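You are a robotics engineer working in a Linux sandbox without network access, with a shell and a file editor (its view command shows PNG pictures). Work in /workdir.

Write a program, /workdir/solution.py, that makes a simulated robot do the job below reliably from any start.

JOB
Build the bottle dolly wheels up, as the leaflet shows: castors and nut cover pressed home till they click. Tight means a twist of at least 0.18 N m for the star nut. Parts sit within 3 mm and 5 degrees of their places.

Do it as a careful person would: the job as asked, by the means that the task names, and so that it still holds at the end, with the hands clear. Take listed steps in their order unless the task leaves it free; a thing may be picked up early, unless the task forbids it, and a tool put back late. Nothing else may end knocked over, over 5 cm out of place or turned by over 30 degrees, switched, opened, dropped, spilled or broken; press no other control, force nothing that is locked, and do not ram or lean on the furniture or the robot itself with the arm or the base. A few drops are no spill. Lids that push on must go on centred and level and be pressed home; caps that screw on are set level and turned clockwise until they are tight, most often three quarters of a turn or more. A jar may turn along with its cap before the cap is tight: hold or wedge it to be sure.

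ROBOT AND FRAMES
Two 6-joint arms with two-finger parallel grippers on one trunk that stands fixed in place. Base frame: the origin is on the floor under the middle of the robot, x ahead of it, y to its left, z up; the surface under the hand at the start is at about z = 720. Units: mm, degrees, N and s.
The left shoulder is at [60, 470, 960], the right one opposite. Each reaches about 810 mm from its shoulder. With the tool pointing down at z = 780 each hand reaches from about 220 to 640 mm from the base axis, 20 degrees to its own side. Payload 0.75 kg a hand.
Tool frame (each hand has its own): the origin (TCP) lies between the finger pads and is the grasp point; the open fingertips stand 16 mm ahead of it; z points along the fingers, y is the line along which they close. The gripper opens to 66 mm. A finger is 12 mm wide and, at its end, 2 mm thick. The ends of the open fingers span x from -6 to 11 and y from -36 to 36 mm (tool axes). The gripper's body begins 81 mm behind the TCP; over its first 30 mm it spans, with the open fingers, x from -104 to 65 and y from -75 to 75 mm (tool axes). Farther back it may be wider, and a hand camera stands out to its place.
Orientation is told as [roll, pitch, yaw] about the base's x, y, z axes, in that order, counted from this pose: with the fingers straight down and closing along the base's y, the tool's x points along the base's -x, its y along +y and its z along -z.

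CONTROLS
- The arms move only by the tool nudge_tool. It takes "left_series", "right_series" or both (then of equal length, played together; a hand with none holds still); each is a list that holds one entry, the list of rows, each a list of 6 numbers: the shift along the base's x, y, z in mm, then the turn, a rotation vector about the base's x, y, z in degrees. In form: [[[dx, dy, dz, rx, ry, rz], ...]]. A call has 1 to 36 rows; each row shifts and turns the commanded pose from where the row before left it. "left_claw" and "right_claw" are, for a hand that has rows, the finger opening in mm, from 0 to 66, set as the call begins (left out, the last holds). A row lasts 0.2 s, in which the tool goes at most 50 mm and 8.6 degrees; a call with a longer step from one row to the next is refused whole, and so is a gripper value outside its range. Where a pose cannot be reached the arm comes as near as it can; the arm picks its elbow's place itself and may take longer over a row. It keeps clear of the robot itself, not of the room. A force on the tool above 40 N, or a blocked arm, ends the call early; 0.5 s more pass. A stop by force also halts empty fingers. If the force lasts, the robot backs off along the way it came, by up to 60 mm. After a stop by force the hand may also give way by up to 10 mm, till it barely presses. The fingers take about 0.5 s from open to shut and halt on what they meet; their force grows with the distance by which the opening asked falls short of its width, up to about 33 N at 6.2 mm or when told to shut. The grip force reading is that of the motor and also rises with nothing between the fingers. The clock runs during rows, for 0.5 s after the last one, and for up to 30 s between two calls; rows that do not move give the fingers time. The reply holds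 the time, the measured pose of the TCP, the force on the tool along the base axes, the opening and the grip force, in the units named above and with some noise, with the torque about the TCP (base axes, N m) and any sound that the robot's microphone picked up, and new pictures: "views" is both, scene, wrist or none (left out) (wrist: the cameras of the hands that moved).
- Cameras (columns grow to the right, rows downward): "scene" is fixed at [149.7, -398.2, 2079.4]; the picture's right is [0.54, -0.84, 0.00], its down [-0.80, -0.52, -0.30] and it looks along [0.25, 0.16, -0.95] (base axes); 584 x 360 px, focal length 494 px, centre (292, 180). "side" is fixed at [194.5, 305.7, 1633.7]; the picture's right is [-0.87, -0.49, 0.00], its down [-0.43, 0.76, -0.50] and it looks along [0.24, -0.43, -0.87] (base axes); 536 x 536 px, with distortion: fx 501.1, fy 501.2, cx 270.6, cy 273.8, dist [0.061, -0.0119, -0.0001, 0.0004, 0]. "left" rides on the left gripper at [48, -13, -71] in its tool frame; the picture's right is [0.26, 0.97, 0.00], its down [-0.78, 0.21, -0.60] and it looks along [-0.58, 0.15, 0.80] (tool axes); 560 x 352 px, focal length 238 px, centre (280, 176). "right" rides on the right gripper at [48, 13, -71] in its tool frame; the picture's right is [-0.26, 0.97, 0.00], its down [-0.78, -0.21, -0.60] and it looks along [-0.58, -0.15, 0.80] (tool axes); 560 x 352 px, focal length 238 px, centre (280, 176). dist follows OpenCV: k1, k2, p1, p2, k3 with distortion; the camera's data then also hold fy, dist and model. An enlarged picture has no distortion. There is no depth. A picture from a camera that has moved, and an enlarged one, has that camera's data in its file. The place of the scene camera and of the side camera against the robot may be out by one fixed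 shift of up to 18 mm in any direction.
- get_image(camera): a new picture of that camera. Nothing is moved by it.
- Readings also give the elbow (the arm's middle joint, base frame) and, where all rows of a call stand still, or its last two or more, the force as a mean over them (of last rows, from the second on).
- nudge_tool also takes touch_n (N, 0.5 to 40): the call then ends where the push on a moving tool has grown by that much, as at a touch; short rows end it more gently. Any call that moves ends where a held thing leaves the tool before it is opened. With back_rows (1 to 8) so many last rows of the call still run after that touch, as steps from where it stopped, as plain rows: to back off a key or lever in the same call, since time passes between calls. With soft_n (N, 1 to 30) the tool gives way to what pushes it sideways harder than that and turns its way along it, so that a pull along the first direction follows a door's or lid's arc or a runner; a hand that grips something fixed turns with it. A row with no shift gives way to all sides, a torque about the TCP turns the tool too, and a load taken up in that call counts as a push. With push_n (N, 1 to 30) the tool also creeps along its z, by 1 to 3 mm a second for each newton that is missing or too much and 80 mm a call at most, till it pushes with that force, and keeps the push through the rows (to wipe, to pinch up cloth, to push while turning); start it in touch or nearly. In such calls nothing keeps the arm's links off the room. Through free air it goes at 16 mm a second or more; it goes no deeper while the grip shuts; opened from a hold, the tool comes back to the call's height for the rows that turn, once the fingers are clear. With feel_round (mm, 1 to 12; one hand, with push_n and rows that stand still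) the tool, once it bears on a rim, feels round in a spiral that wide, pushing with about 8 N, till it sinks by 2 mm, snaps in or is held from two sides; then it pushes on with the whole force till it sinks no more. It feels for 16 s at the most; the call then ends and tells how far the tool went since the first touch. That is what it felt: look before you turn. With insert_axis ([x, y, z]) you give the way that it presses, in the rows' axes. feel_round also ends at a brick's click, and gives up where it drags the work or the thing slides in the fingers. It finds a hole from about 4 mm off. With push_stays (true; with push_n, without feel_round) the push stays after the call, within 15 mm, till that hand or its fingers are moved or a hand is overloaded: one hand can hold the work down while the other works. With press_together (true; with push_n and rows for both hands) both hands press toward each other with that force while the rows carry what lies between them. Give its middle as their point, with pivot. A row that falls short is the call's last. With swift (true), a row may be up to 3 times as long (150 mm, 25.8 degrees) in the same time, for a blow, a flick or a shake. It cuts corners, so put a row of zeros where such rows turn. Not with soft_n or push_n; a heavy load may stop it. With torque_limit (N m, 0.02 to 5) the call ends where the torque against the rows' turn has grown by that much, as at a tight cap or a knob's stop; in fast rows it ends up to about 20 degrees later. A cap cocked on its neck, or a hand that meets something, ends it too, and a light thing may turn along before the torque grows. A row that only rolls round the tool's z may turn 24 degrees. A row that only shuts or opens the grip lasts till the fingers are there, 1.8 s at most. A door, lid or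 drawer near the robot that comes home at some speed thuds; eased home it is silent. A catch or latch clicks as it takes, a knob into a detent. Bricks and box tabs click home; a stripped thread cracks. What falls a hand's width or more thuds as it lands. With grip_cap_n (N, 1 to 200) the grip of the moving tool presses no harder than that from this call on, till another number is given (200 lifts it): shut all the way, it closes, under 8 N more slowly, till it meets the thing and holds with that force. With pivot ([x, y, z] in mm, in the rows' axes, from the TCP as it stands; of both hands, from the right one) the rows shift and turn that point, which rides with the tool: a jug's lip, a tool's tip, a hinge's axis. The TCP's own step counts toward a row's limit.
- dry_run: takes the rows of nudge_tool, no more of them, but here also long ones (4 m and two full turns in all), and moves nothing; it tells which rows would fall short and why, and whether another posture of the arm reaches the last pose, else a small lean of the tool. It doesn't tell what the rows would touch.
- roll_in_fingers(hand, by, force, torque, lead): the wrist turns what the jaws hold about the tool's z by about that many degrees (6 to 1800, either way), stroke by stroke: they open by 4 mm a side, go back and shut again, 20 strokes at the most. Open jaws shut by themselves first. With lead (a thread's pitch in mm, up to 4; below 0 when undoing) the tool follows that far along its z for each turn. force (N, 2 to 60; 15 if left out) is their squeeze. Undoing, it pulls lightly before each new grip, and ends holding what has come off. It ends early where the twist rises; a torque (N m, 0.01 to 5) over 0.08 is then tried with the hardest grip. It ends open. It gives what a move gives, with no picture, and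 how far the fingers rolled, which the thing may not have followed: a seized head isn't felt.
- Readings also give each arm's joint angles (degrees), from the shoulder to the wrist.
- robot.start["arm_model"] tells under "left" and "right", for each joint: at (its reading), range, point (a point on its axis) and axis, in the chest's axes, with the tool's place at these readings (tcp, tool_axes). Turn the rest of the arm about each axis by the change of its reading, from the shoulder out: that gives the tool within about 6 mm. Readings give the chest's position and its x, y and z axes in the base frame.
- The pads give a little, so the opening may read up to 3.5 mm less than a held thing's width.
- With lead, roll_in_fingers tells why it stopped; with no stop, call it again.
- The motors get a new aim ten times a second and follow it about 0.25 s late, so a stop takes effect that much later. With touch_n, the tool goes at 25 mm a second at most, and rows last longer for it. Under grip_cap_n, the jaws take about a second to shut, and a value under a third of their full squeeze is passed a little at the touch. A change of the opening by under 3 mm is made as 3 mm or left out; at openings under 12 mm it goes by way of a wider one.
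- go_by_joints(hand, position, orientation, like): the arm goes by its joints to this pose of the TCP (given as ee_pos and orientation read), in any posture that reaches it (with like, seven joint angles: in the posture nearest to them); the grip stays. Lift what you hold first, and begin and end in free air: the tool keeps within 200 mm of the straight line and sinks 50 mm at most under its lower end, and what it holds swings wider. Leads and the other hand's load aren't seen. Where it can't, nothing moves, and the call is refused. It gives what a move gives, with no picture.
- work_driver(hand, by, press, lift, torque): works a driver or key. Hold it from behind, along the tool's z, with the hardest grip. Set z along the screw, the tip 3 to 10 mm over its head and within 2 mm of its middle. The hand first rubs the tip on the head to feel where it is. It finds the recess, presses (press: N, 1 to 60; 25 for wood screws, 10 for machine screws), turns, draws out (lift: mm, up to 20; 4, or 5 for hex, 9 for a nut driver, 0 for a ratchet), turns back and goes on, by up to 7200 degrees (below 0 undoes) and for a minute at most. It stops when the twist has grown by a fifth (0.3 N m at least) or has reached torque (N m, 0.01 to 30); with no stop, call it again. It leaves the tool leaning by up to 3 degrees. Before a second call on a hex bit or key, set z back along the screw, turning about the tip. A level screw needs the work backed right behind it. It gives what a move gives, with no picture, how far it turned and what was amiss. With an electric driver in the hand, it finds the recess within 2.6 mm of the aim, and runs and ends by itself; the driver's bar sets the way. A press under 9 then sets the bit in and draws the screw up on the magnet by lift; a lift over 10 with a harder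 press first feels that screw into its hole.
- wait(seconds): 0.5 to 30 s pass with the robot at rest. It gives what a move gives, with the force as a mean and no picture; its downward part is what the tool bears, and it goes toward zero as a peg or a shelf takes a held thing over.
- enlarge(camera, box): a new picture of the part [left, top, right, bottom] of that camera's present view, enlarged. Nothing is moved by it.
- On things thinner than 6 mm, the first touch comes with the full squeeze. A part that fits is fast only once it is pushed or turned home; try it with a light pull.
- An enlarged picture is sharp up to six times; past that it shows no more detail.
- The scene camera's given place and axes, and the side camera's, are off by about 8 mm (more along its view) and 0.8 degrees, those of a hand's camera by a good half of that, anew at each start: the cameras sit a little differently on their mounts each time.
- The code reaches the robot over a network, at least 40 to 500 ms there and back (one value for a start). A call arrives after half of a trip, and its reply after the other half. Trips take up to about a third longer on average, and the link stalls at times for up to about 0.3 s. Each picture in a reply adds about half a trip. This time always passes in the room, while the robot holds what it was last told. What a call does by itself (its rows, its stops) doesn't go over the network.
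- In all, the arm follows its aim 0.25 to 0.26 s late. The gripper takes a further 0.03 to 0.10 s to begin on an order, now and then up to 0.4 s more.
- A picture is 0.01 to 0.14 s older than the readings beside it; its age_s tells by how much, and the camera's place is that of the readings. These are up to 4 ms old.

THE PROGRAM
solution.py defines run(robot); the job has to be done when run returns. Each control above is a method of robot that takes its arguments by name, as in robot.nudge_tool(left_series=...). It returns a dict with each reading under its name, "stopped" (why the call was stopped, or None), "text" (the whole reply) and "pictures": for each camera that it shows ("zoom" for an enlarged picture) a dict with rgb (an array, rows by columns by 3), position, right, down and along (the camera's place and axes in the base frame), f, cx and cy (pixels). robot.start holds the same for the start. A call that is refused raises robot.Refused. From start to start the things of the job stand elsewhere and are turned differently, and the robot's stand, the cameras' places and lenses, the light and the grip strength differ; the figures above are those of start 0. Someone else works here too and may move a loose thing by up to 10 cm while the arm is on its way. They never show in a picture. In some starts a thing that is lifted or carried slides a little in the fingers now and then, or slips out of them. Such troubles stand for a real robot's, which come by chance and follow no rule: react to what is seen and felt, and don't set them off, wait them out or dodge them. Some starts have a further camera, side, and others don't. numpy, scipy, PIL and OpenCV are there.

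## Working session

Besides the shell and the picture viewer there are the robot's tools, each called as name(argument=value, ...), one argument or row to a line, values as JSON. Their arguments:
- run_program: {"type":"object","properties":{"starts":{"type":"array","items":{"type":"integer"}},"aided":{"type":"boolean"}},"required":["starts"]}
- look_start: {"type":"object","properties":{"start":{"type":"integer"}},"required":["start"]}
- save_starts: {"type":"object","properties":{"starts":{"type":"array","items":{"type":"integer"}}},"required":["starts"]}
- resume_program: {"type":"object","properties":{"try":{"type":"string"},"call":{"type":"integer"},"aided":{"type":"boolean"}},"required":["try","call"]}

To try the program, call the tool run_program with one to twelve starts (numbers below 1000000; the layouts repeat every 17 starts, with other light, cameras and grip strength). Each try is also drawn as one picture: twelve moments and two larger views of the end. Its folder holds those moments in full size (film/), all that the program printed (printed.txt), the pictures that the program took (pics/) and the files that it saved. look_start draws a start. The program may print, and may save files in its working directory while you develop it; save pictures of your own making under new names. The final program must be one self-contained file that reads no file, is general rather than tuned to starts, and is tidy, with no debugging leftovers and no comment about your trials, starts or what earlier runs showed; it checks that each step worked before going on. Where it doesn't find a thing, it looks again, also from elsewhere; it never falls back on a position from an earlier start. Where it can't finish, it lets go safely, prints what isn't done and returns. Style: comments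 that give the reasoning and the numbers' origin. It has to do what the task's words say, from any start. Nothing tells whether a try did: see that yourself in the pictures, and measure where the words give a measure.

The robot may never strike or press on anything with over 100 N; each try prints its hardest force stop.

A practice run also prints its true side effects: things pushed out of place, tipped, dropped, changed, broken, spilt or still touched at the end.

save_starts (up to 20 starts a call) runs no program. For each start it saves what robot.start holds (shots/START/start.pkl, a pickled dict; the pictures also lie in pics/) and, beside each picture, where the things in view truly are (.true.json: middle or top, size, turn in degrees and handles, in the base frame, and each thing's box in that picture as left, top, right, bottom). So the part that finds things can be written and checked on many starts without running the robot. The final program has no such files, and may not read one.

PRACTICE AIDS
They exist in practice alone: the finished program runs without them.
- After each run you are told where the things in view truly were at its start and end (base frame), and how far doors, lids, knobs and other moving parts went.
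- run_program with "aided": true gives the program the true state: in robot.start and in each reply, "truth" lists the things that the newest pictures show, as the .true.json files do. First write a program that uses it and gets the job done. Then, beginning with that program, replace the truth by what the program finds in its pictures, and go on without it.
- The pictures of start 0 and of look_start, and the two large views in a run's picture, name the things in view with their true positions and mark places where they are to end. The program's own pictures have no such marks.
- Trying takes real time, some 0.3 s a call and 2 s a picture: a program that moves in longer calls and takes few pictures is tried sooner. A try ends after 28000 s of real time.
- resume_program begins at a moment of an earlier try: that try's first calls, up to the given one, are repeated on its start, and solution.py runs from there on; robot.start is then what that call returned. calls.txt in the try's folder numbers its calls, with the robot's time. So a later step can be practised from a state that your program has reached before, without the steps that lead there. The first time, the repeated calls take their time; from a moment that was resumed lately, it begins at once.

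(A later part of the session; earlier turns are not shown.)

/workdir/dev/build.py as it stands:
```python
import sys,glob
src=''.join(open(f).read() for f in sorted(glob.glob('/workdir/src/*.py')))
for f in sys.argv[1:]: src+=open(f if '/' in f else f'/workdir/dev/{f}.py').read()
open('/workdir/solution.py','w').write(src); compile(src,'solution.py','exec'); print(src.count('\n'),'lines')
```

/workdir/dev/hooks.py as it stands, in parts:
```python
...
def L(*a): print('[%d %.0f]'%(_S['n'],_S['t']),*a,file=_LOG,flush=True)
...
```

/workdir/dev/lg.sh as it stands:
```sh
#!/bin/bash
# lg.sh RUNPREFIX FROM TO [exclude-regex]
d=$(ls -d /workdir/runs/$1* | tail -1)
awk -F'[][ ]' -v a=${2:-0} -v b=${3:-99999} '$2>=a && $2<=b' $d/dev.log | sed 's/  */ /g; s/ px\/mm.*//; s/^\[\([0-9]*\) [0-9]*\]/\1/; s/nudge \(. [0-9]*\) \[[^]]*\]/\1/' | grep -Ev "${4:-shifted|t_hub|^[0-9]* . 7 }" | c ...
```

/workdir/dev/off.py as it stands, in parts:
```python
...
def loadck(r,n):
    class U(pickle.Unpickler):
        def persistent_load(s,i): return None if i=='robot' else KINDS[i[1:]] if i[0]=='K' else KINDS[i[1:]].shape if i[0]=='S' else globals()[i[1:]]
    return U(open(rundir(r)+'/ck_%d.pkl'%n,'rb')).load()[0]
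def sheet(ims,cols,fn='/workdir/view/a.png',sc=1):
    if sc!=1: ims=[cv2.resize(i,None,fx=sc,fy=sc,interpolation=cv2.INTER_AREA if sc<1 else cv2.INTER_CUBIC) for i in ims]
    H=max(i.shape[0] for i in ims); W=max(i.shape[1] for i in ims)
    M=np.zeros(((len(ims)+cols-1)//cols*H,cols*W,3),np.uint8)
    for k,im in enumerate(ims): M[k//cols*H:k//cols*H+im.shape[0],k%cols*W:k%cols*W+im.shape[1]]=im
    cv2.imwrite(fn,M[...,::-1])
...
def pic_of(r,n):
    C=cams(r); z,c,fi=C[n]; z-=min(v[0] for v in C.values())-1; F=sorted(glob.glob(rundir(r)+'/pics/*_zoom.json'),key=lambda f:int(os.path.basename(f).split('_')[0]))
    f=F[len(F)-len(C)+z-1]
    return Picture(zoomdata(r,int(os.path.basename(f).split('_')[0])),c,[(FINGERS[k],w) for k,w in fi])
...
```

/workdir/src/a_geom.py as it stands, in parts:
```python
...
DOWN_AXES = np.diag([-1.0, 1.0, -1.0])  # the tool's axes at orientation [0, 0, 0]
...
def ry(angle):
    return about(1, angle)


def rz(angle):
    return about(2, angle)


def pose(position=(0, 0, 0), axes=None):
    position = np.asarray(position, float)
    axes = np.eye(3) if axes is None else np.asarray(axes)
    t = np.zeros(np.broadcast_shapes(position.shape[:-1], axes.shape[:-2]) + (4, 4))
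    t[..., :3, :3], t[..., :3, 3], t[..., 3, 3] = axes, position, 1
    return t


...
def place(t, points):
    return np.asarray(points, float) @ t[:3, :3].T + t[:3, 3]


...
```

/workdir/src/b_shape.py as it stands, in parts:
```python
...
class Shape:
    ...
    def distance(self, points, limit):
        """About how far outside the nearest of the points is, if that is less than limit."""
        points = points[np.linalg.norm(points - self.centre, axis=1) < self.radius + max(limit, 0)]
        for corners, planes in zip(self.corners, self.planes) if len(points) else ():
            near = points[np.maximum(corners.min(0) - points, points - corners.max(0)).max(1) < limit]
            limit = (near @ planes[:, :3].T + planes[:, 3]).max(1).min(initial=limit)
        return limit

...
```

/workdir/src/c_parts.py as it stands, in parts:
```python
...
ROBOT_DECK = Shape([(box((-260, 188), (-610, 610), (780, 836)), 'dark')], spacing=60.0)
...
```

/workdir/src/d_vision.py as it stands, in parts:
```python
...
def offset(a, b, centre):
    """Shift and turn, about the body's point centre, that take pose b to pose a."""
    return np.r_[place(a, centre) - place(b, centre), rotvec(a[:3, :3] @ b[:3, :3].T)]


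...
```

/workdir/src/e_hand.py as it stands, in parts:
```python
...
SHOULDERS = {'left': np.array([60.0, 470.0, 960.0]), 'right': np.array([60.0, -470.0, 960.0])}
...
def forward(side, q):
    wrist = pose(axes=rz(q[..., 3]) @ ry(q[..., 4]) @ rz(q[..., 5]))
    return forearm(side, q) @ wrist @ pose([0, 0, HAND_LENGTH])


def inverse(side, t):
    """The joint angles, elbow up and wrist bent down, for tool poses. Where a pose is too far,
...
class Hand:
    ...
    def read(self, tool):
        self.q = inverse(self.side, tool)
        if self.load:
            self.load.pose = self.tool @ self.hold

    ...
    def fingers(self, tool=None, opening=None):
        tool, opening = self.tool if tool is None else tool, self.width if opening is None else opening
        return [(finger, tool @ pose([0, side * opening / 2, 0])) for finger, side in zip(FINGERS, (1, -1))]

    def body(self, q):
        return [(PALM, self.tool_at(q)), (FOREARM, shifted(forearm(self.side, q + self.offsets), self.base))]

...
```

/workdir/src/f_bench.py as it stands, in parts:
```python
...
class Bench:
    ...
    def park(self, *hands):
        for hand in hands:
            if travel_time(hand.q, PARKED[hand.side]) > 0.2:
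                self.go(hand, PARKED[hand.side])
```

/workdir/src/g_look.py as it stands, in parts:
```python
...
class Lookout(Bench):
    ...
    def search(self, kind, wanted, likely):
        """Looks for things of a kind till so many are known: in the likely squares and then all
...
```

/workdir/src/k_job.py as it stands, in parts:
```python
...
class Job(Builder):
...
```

```bash
cd /workdir; grep -v "TEXT\|dry_r" runs/043*/dev.log | cut -c1-330 | head -12; grep TEXT runs/043*/dev.log | head -20 | cut -c1-250
```

```text
[0 0] dict_keys(['stopped', 'text', 'right hand would fall short', 'truth', 'pictures'])
[0 0] CASE -450 745 15 0 x0 236 [29.6 -0.3] | right hand would fall short: row 35 (row 35: the arm would meet the robot's body; short by 5.0 mm and 0.0 degrees; no clear posture reaches the last pose from here; it does with the tool turned by [-10.0, 11.0, 3.0] degrees about the base axes)
[0 0] CASE -450 745 15 90 x0 232 [-0.7  1.5] | right hand would fall short: row 28, 29, 30, 31, 32, 33, 34, 35 (row 28: the arm would meet the robot's body; short by 4.0 mm and 0.0 degrees; no clear posture reaches the last pose from here)
[0 0] CASE -450 745 26 0 x0 213 [15.  -0.4] | right hand would fall short: row 33, 34, 35 (row 33: the arm would meet the robot's body; short by 4.0 mm and 0.0 degrees; no clear posture reaches the last pose from here; it does with the tool turned by [-10.0, 11.0, 5.0] degrees about the base axes)
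[0 0] CASE -450 745 26 90 x0 223 [-0.7  8.8] | right hand would fall short: row 30, 31, 32, 33, 34, 35 (row 30: the arm would meet the robot's body; short by 3.0 mm and 0.0 degrees; no clear posture reaches the last pose from here)
[0 0] CASE -450 745 40 0 x0 188 [-0.3  1.4] | right hand would fall short: row 32, 33, 34, 35 (row 32: the arm would meet the robot's body; short by 5.0 mm and 0.0 degrees; no clear posture reaches the last pose from here; it does with the tool turned by [0.0, 30.0, 0.0] degrees about the base axes)
[0 0] CASE -450 745 40 90 x0 216 [-0.6 19.8] | right hand would fall short: row 30, 31, 32, 33, 34, 35 (row 30: the arm would meet the robot's body; short by 5.0 mm and 0.0 degrees; no clear posture reaches the last pose from here)
[0 0] CASE -400 745 15 0 x0 236 [29.6 -0.3] | right hand would fall short: row 35 (row 35: the arm would meet the robot's body; short by 5.0 mm and 0.0 degrees; no clear posture reaches the last pose from here; it does with the tool turned by [-10.0, 11.0, 3.0] degrees about the base axes)
[0 0] CASE -400 745 15 90 x0 232 [-0.7  1.5] | right hand would fall short: row 28, 29, 30, 31, 32, 33, 34, 35 (row 28: the arm would meet the robot's body; short by 4.0 mm and 0.0 degrees; no clear posture reaches the last pose from here)
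[0 0] CASE -400 745 15 180 x0 203 [ 1.4 -0.3] | right hand would fall short: row 13, 14, 15, 16, 17, 18, 19, 20, 21, 22, 23, 24, 25, 26, 27, 28, 29, 30, 31, 32, 33, 34, 35 (row 13: the arm would meet the robot's body; short by 5.0 mm and 0.0 degrees; no clear posture reaches the last pose from here; it does with the tool turned 
[0 0] CASE -400 745 26 0 x0 213 [15.  -0.4] | right hand would fall short: row 33, 34, 35 (row 33: the arm would meet the robot's body; short by 4.0 mm and 0.0 degrees; no clear posture reaches the last pose from here; it does with the tool turned by [-10.0, 11.0, 5.0] degrees about the base axes)
[0 0] CASE -400 745 26 90 x0 223 [-0.7  8.8] | right hand would fall short: row 30, 31, 32, 33, 34, 35 (row 30: the arm would meet the robot's body; short by 3.0 mm and 0.0 degrees; no clear posture reaches the last pose from here)
```

```bash
cd /workdir; python3 - <<'E'
import re
for l in open('/workdir/runs/043_start63/dev.log'):
    m=re.search(r'CASE (\S+) (\S+) (\S+) (\S+) x0 (\d+) (\[.*?\]) \| (.*)',l)
    if m:
        r=re.search(r'\(row (\d+): ([^;]*); short by ([\d.]+)',m[7])
        print(m.groups()[:6], ('limit at x0 %+.1f'%(50-2.5*(int(r[1])-5)+float(r[3])),r[2][-22:]) if r else m[7][:80])
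E
```

```text
('-450', '745', '15', '0', '236', '[29.6 -0.3]') ('limit at x0 -20.0', " meet the robot's body")
('-450', '745', '15', '90', '232', '[-0.7  1.5]') ('limit at x0 -3.5', " meet the robot's body")
('-450', '745', '26', '0', '213', '[15.  -0.4]') ('limit at x0 -16.0', " meet the robot's body")
('-450', '745', '26', '90', '223', '[-0.7  8.8]') ('limit at x0 -9.5', " meet the robot's body")
('-450', '745', '40', '0', '188', '[-0.3  1.4]') ('limit at x0 -12.5', " meet the robot's body")
('-450', '745', '40', '90', '216', '[-0.6 19.8]') ('limit at x0 -7.5', " meet the robot's body")
('-400', '745', '15', '0', '236', '[29.6 -0.3]') ('limit at x0 -20.0', " meet the robot's body")
('-400', '745', '15', '90', '232', '[-0.7  1.5]') ('limit at x0 -3.5', " meet the robot's body")
('-400', '745', '15', '180', '203', '[ 1.4 -0.3]') ('limit at x0 +35.0', " meet the robot's body")
('-400', '745', '26', '0', '213', '[15.  -0.4]') ('limit at x0 -16.0', " meet the robot's body")
('-400', '745', '26', '90', '223', '[-0.7  8.8]') ('limit at x0 -9.5', " meet the robot's body")
('-400', '745', '40', '0', '188', '[-0.3  1.4]') ('limit at x0 -12.5', " meet the robot's body")
('-400', '745', '40', '90', '216', '[-0.6 19.8]') ('limit at x0 -7.5', " meet the robot's body")
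('-450', '790', '15', '0', '204', '[-0.8 30.9]') ('limit at x0 +0.0', " meet the robot's body")
('-450', '790', '15', '90', '231', '[-0.7 36.9]') ('limit at x0 -9.5', " meet the robot's body")
('-450', '790', '26', '0', '200', '[-0.2 31.5]') ('limit at x0 -7.5', " meet the robot's body")
('-450', '790', '26', '90', '226', '[-0.1 40.6]') ('limit at x0 -10.0', " meet the robot's body")
('-450', '790', '40', '0', '201', '[-1.  32.3]') ('limit at x0 -6.0', " meet the robot's body")
('-450', '790', '40', '90', '224', '[-0.2 47. ]') ('limit at x0 -10.0', " meet the robot's body")
('-450', '860', '15', '0', '120', '[ 7.4 60. ]') ('limit at x0 +76.0', " meet the robot's body")
('-450', '860', '15', '90', '159', '[-0.1 60. ]') ('limit at x0 +48.0', " meet the robot's body")
('-450', '860', '26', '0', '120', '[ 7.6 60. ]') ('limit at x0 +77.0', " meet the robot's body")
('-450', '860', '26', '90', '165', '[-0.3 60. ]') ('limit at x0 +41.5', " meet the robot's body")
('-450', '860', '40', '0', '120', '[ 8.7 57.7]') ('limit at x0 +78.0', " meet the robot's body")
('-450', '860', '40', '90', '172', '[-1. 60.]') ('limit at x0 +31.5', " meet the robot's body")
('-250', '745', '0', '0', '256', '[35. -1.]') ('limit at x0 -13.5', " meet the robot's body")
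('-250', '745', '0', '90', '266', '[18. -1.]') ('limit at x0 -14.5', " meet the robot's body")
('-250', '745', '0', '180', '224', '[ 8. -1.]') ('limit at x0 -10.0', " meet the robot's body")
('-250', '745', '15', '0', '236', '[29.6 -0.3]') ('limit at x0 -20.0', " meet the robot's body")
('-250', '745', '15', '90', '232', '[-0.7  1.5]') ('limit at x0 -3.5', " meet the robot's body")
('-250', '745', '15', '180', '203', '[ 1.4 -0.3]') ('limit at x0 -13.5', " meet the robot's body")
('-250', '745', '26', '0', '213', '[15.  -0.4]') ('limit at x0 -16.0', " meet the robot's body")
('-250', '745', '26', '90', '223', '[-0.7  8.8]') ('limit at x0 -9.5', " meet the robot's body")
('-250', '745', '26', '180', '193', '[-0.6  6.2]') ('limit at x0 -12.0', " meet the robot's body")
('-250', '745', '40', '0', '188', '[-0.3  1.4]') ('limit at x0 -12.5', " meet the robot's body")
('-250', '745', '40', '90', '216', '[-0.6 19.8]') ('limit at x0 -7.5', " meet the robot's body")
('-250', '745', '40', '180', '184', '[-0.8 18. ]') ('limit at x0 -9.0', " meet the robot's body")
```

```bash
cd /workdir; cat > dev/x_keep.py <<'E'
def run(robot):
    b=Job(robot); h=b.right; b.park(h)
    def rows_to(a,bb): return np.round(offset(bb,a,np.zeros(3)),3).tolist()
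    S=SHOULDERS['right']
    for az in (-25,0,20,40):
     for z in (745,800,870):
      for lean in (10,26,40):
        for turn in (0,90,135,168):
            R=rz(az)@ry(lean)@rz(turn)@DOWN_AXES
            u=rz(az)@[1,0,0]
            at=lambda r,dz=0: pose([*(S+u*r)[:2],z+dz],R)
            mid=at(300,950-z)
            q0,q1=h.aim,inverse('right',mid)
            P=[forward('right',q0+(q1-q0)*k/3) for k in range(4)]+[at(300,50),at(230)]
            rows=[rows_to(a,c) for a,c in zip(P,P[1:])]+[[*(-4*u),0,0,0]]*30
            try: r=robot.dry_run(right_series=[rows])
            except robot.Refused as e: L('REF',e); continue
            m=re.search(r'\(row (\d+): ([^;]*); short by ([\d.]+)',r['text'])
            if not m: continue
            lim=230-4*(int(m[1])-5)+float(m[3]); T=at(lim); q=inverse('right',T)
            pts=np.vstack([place(w,s.skin) for s,w in h.fingers(T,66)+h.body(q)[:1]]); 
            deck=ROBOT_DECK.distance(pts,60)
            pts=pts[(pts[:,2]>836)]; d=np.linalg.norm((pts-S)[:,:2],axis=1); k=d.argmin()
            L('CASE',az,z,lean,turn,'lim %.0f deck %.0f'%(lim,deck),'r %.0f z %.0f'%(d[k],pts[k,2]),q.round(),m[2][-14:])
E
python3 dev/build.py hooks x_keep
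```

```text
2370 lines
```

run_program(
  starts=[63],
  aided=true,
)

```text
start 63: the program ran to its end; ended at 39 s after 145 calls; force stops 0; side effects: none; picture: runs/044_start63/film.png
truly, at the start (base frame, mm): dolly hub middle [290.0, -71.0, 745.0], turned -131.0 degrees; dolly arm middle [229.0, 232.0, 736.0], turned -106.0 degrees; dolly arm middle [282.0, 217.0, 736.0], turned -106.0 degrees; dolly arm middle [336.0, 201.0, 736.0], turned -106.0 degrees; dolly arm middle [390.0, 185.0, 736.0], turned -106.0 degrees; dolly arm middle [444.0, 170.0, 736.0], turned -106.0 degrees; clamp plate middle [234.0, -345.0, 731.0], turned -3.0 degrees; star nut middle [195.0, -455.0, 734.0], turned -90.0 degrees; nut cover middle [271.0, -430.0, 729.0], turned -60.0 degrees; castor middle [343.0, -333.0, 755.0], turned 0.0 degrees; castor middle [477.0, -456.0, 737.0], turned 157.0 degrees; castor middle [343.0, -457.0, 755.0], turned 0.0 degrees; castor middle [451.0, -307.0, 745.0], turned -50.0 degrees; castor middle [413.0, -426.0, 755.0], turned 0.0 degrees; third castor wheel middle [350.0, -457.0, 778.0], turned to -0.0 degrees (shut 0.0, open 360.0); fifth castor wheel middle [420.0, -426.0, 778.0], turned to -0.0 degrees (shut 0.0, open 360.0)
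truly, at the end (base frame, mm): dolly hub middle [290.0, -71.0, 745.0], turned -131.0 degrees; dolly arm middle [229.0, 232.0, 736.0], turned -106.0 degrees; dolly arm middle [282.0, 217.0, 736.0], turned -106.0 degrees; dolly arm middle [336.0, 201.0, 736.0], turned -106.0 degrees; dolly arm middle [390.0, 185.0, 736.0], turned -106.0 degrees; dolly arm middle [444.0, 170.0, 736.0], turned -106.0 degrees; clamp plate middle [234.0, -345.0, 731.0], turned -3.0 degrees; star nut middle [195.0, -455.0, 734.0], turned -90.0 degrees; nut cover middle [271.0, -430.0, 729.0], turned -60.0 degrees; castor middle [343.0, -333.0, 755.0], turned 0.0 degrees; castor middle [477.0, -456.0, 737.0], turned 157.0 degrees; castor middle [343.0, -457.0, 755.0], turned 0.0 degrees; castor middle [451.0, -307.0, 745.0], turned -50.0 degrees; castor middle [413.0, -426.0, 755.0], turned 0.0 degrees; dolly arm tray middle [337.0, 202.0, 726.0], turned -106.0 degrees; third castor wheel middle [350.0, -457.0, 778.0], turned to -0.0 degrees (shut 0.0, open 360.0)
truly, parts that move: third castor wheel turns from 0 (shut) to 360 (open) degrees: -0 at the start, -0 to -0 on the way, -0 at the end; fifth castor wheel turns from 0 (shut) to 360 (open) degrees: -0 at the start, -0 to -0 on the way, -0 at the end
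```

```bash
cd /workdir; grep CASE runs/044*/dev.log | cut -d' ' -f4- | sed 's/  */ /g' | awk '$8>-2' | cut -c1-100
```

```text
-25 745 10 168 lim 204 deck 0 r 109 z 875 [ -25. 18. 145. 0. 28. -168.] e robot's body
-25 870 10 0 lim 122 deck 17 r 67 z 952 [-25. -26. 155. -0. 61. -0.] e robot's body
-25 870 10 90 lim 155 deck 24 r 92 z 967 [-25. -18. 149. 0. 59. -90.] e robot's body
-25 870 10 135 lim 146 deck 22 r 86 z 968 [ -25. -20. 151. -0. 59. -135.] e robot's body
-25 870 10 168 lim 125 deck 16 r 30 z 1000 [ -25. -25. 154. 0. 61. -168.] e robot's body
-25 870 26 0 lim 126 deck 18 r 96 z 964 [-25. -10. 146. 0. 70. 0.] e robot's body
-25 870 26 90 lim 155 deck 32 r 117 z 876 [-25. -5. 141. 0. 70. -90.] e robot's body
-25 870 26 135 lim 145 deck 25 r 114 z 982 [ -25. -7. 143. 0. 70. -135.] e robot's body
-25 870 26 168 lim 127 deck 15 r 71 z 1015 [ -25. -10. 146. -0. 70. -168.] e robot's body
-25 870 40 0 lim 128 deck 19 r 119 z 861 [-25. 2. 140. 0. 78. 0.] e robot's body
-25 870 40 90 lim 151 deck 21 r 115 z 879 [-25. 5. 135. 0. 80. -90.] e robot's body
-25 870 40 135 lim 143 deck 17 r 114 z 882 [ -25. 4. 137. 0. 79. -135.] e robot's body
-25 870 40 168 lim 129 deck 15 r 110 z 1024 [ -25. 2. 139. 0. 79. -168.] e robot's body
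0 745 10 168 lim 193 deck 24 r 98 z 875 [ 0. 17. 147. 0. 26. -168.] e robot's body
0 745 26 168 lim 154 deck 11 r 98 z 890 [ 0. 22. 144. 0. 40. -168.] e robot's body
0 800 10 0 lim 146 deck -1 r 91 z 882 [ 0. -3. 156. 0. 37. 0.] e robot's body
0 800 10 168 lim 163 deck 8 r 68 z 930 [ 0. -1. 153. 0. 38. -168.] e robot's body
0 870 10 0 lim 122 deck 17 r 67 z 952 [ 0. -26. 155. 0. 61. 0.] e robot's body
0 870 10 90 lim 149 deck 24 r 86 z 967 [ 0. -19. 150. 0. 59. -90.] e robot's body
0 870 10 135 lim 143 deck 22 r 84 z 968 [ 0. -21. 151. 0. 59. -135.] e robot's body
0 870 10 168 lim 124 deck 16 r 29 z 1000 [ 0. -25. 155. 0. 61. -168.] e robot's body
0 870 26 0 lim 126 deck 18 r 96 z 964 [ 0. -10. 146. 0. 70. 0.] e robot's body
0 870 26 90 lim 147 deck 34 r 109 z 876 [ 0. -6. 142. 0. 70. -90.] e robot's body
0 870 26 135 lim 141 deck 24 r 110 z 982 [ 0. -8. 144. 0. 70. -135.] e robot's body
0 870 26 168 lim 126 deck 15 r 70 z 1015 [ 0. -10. 146. 0. 70. -168.] e robot's body
0 870 40 0 lim 128 deck 19 r 119 z 861 [ 0. 2. 140. 0. 78. 0.] e robot's body
0 870 40 90 lim 144 deck 31 r 108 z 879 [ 0. 4. 136. 0. 79. -90.] e robot's body
0 870 40 135 lim 140 deck 17 r 111 z 882 [ 0. 4. 137. 0. 79. -135.] e robot's body
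0 870 40 168 lim 128 deck 15 r 109 z 1024 [ 0. 2. 140. 0. 78. -168.] e robot's body
20 745 10 168 lim 203 deck 23 r 108 z 875 [ 20. 18. 145. -0. 27. -168.] e robot's body
20 745 26 168 lim 165 deck 13 r 109 z 890 [ 20. 23. 142. -0. 42. -168.] e robot's body
20 800 10 168 lim 172 deck 9 r 77 z 930 [ 20. 0. 151. -0. 39. -168.] e robot's body
20 870 10 0 lim 127 deck 17 r 72 z 952 [ 20. -24. 154. 0. 60. 0.] e robot's body
20 870 10 90 lim 154 deck 24 r 91 z 967 [ 20. -18. 149. -0. 59. -90.] e robot's body
20 870 10 135 lim 137 deck 15 r 78 z 968 [ 20. -22. 152. 0. 60. -135.] e robot's body
20 870 10 168 lim 120 deck 16 r 25 z 1000 [ 20. -26. 155. 0. 61. -168.] e robot's body
20 870 26 0 lim 130 deck 18 r 100 z 964 [ 20. -10. 146. 0. 70. 0.] e robot's body
20 870 26 90 lim 153 deck 34 r 115 z 876 [ 20. -5. 141. -0. 70. -90.] e robot's body
20 870 26 135 lim 138 deck 10 r 107 z 982 [ 20. -8. 144. -0. 70. -135.] e robot's body
20 870 26 168 lim 119 deck 15 r 63 z 1015 [ 20. -12. 148. 0. 70. -168.] e robot's body
20 870 40 0 lim 132 deck 19 r 123 z 861 [ 20. 2. 139. 0. 79. 0.] e robot's body
20 870 40 90 lim 149 deck 24 r 113 z 879 [ 20. 5. 135. -0. 80. -90.] e robot's body
20 870 40 135 lim 135 deck 5 r 106 z 882 [ 20. 3. 138. 0. 79. -135.] e robot's body
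20 870 40 168 lim 122 deck 15 r 103 z 1024 [ 20. 1. 141. 0. 78. -168.] e robot's body
40 870 10 0 lim 124 deck 17 r 69 z 952 [ 40. -25. 155. -0. 61. -0.] e robot's body
40 870 10 90 lim 157 deck 13 r 94 z 967 [ 40. -18. 149. 0. 59. -90.] e robot's body
40 870 10 135 lim 147 deck 14 r 87 z 968 [ 40. -20. 151. -0. 59. -135.] e robot's body
40 870 10 168 lim 127 deck 16 r 32 z 1000 [ 40. -24. 154. -0. 60. -168.] e robot's body
40 870 26 0 lim 127 deck 18 r 97 z 964 [ 40. -10. 146. 0. 70. 0.] e robot's body
40 870 26 90 lim 156 deck 6 r 118 z 876 [ 40. -5. 141. 0. 70. -90.] e robot's body
40 870 26 135 lim 147 deck 8 r 116 z 982 [ 40. -6. 142. 0. 70. -135.] e robot's body
40 870 26 168 lim 129 deck 15 r 73 z 1015 [ 40. -10. 146. 0. 70. -168.] e robot's body
40 870 40 0 lim 129 deck 19 r 120 z 861 [ 40. 2. 139. 0. 79. 0.] e robot's body
40 870 40 90 lim 152 deck 1 r 116 z 879 [ 40. 5. 135. -0. 80. -90.] e robot's body
40 870 40 135 lim 147 deck 5 r 118 z 882 [ 40. 5. 136. -0. 80. -135.] e robot's body
40 870 40 168 lim 130 deck 15 r 111 z 1024 [ 40. 2. 139. -0. 79. -168.] e robot's body
```

```bash
cd /workdir; W=120 dev/lg.sh 042_start60 176 215 'shifted|t_hub|^[0-9]* [lr] |lined'; python3 - <<'E'
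import re
L=[l for l in open('/workdir/runs/042_start60/dev.log') if re.search(r'fit#\d+ arm .* c0\.[0-6]',l)]
print(len(L)); print([re.search(r'fit#(\d+)',l)[1] for l in L][:30])
E
```

```text
177 fit#71 arm e0.76 w0.69 c0.98 s1.00 [477.1 231.1 736.6] yaw -84.3 tilt 3.0
180 fit#72 arm e0.81 w0.78 c0.99 s0.91 [476.9 232.1 735.6] yaw -84.4 tilt 2.3
186 fit#73 arm e0.70 w0.66 c0.99 s0.81 [474.6 233.5 774.1] yaw -84.8 tilt 1.9
186 > take_aim left arm
188 fit#74 arm e0.67 w0.61 c0.25 s0.80 [374. -44.5 847. ] yaw 80.2 tilt 0.5
188 fit#75 arm e0.67 w0.61 c0.25 s0.80 [374. -44.5 847. ] yaw 80.2 tilt 0.5
189 fit#76 t_dolly e0.82 w0.77 c0.90 s0.62 [426.3 -56.4 745.7] yaw 8.3 tilt 0.1
189 mis [-101.24 -62.94 112.99 0.22 0.43 -0.5 ]
191 fit#78 arm e0.61 w0.60 c0.24 s0.81 [399.1 -25.4 805.1] yaw 80.3 tilt 0.6
191 fit#79 arm e0.61 w0.60 c0.24 s0.81 [399.1 -25.4 805.1] yaw 80.3 tilt 0.6
192 fit#80 t_dolly e0.85 w0.83 c0.86 s0.42 [426.4 -56.1 745.9] yaw 8.3 tilt 0.0
192 mis [-76.22 -44.02 70.57 0.44 0.41 -0.46]
194 fit#82 arm e0.61 w0.58 c0.25 s0.81 [387.2 19.3 828.1] yaw 80.4 tilt 1.8
194 fit#83 arm e0.58 w0.54 c0.25 s0.75 [387.5 18.7 829.8] yaw 80.8 tilt 1.6
195 fit#84 t_dolly e0.85 w0.79 c0.84 s0.20 [426.8 -56.6 745.9] yaw 8.3 tilt 0.0
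195 mis [-88.45 1.21 93.36 1.23 1.19 -0.33]
195 SETBACK the arm is not to be seen in the fingers
195 > take_aim left arm
197 fit#86 arm e0.65 w0.57 c0.26 s0.81 [372.6 -38.4 850.6] yaw 80.6 tilt 0.5
197 fit#87 arm e0.65 w0.57 c0.26 s0.81 [372.6 -38.4 850.6] yaw 80.6 tilt 0.5
198 fit#88 t_dolly e0.82 w0.78 c0.88 s0.60 [426.4 -56.2 745.4] yaw 8.3 tilt 0.1
198 mis [-102.12 -57.08 117.27 -0.33 -0.35 -0.08]
200 fit#90 arm e0.63 w0.60 c0.25 s0.76 [403.9 -24. 817.3] yaw 79.9 tilt 2.2
200 fit#91 arm e0.65 w0.63 c0.25 s0.81 [404.9 -23.6 815.5] yaw 80.9 tilt 0.3
201 fit#92 t_dolly e0.87 w0.83 c0.86 s0.41 [426.6 -56.3 746. ] yaw 8.3 tilt 0.0
201 mis [-69.81 -42.45 81.55 -0.29 -0.24 0.34]
203 fit#94 arm e0.59 w0.54 c0.27 s0.80 [390.8 18.7 842.5] yaw 80.3 tilt 1.2
203 fit#95 arm e0.65 w0.63 c0.26 s0.81 [391.2 19. 841.7] yaw 80.9 tilt 0.7
204 fit#96 t_dolly e0.85 w0.81 c0.82 s0.25 [427. -56.8 745.3] yaw 8.4 tilt 0.0
204 mis [-83.88 0.91 108.39 0.09 0.3 0.32]
204 SETBACK the arm is not to be seen in the fingers
204 > take_aim left arm
206 fit#98 arm e0.66 w0.59 c0.26 s0.81 [376.6 -40.4 846.7] yaw 80.3 tilt 0.7
206 fit#99 arm e0.66 w0.59 c0.26 s0.81 [376.6 -40.4 846.7] yaw 80.3 tilt 0.7
207 fit#100 t_dolly e0.83 w0.79 c0.91 s0.59 [426.6 -56.4 745.8] yaw 8.2 tilt 0.1
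207 mis [-98.5 -58.91 113.39 -0.62 -0.23 -0.34]
209 fit#102 arm e0.63 w0.60 c0.25 s0.74 [405.6 -22.8 817.2] yaw 80.4 tilt 2.2
209 fit#103 arm e0.65 w0.63 c0.25 s0.81 [406.5 -22.5 815.5] yaw 81.4 tilt 0.3
210 fit#104 t_dolly e0.87 w0.82 c0.87 s0.39 [426.5 -56.2 746.2] yaw 8.3 tilt 0.0
210 mis [-67.64 -41.35 81.57 -0.33 0.04 0.83]
212 fit#106 arm e0.61 w0.60 c0.26 s0.75 [390.7 19.5 842.7] yaw 80.1 tilt 1.7
212 fit#107 arm e0.63 w0.60 c0.27 s0.81 [391.3 19.9 841.2] yaw 81.0 tilt 0.5
213 fit#108 t_dolly e0.87 w0.81 c0.81 s0.23 [427.1 -56.9 745.2] yaw 8.4 tilt 0.0
213 mis [-83.63 1.74 107.74 0.15 0.23 0.46]
213 SETBACK the arm is not to be seen in the fingers
213 > take_aim left arm
215 fit#110 arm e0.64 w0.57 c0.25 s0.81 [376.8 -41.4 847.6] yaw 80.6 tilt 0.6
215 fit#111 arm e0.65 w0.58 c0.25 s0.81 [376.8 -41.4 847.6] yaw 80.6 tilt 0.6
48
['74', '75', '78', '79', '82', '83', '86', '87', '90', '91', '94', '95', '98', '99', '102', '103', '106', '107', '110', '111', '114', '115', '118', '119', '122', '123', '126', '127', '130', '131']
```

```bash
cd /workdir; cat > /tmp/a.py <<'E'
exec(open('/workdir/dev/off.py').read())
r='042_start60'
ims=[pic_of(r,n).rgb for n in (188,189,191)]
sheet(ims,3)
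for im in ims[:1]: print(im[60:300:30,200:360:30].reshape(8,-1))
print(loadck(r,175).left.lens['white'])
E
python3 /tmp/a.py
```

```text
[[176 163 147  83  88 103  49  84 128  45  80 123  85  91 104 155 155 148]
 [195 182 167  54  82 121  53  83 122  52  84 124  45  80 121 127 136 151]
 [ 52  75 108  61  83 117   4  13  27   1   5  17  47  77 115  36  66 104]
 [ 67  81 104  76  94 121   4  17  39   5  20  43  52  76 111  42  62  88]
 [ 95 102 117 102 110 126  94 104 122  81  94 116  49  68  93  41  41  40]
 [144 146 153 143 146 154 133 136 146 103 105 114  11  12  16  48  45  41]
 [189 183 181 189 186 187 177 175 176 145 145 149  18  19  23  21  22  24]
 [237 233 226 255 255 255 232 228 226  72  70  68  18  16  14  19  21  23]]
[93.92 94.3  91.15]
```

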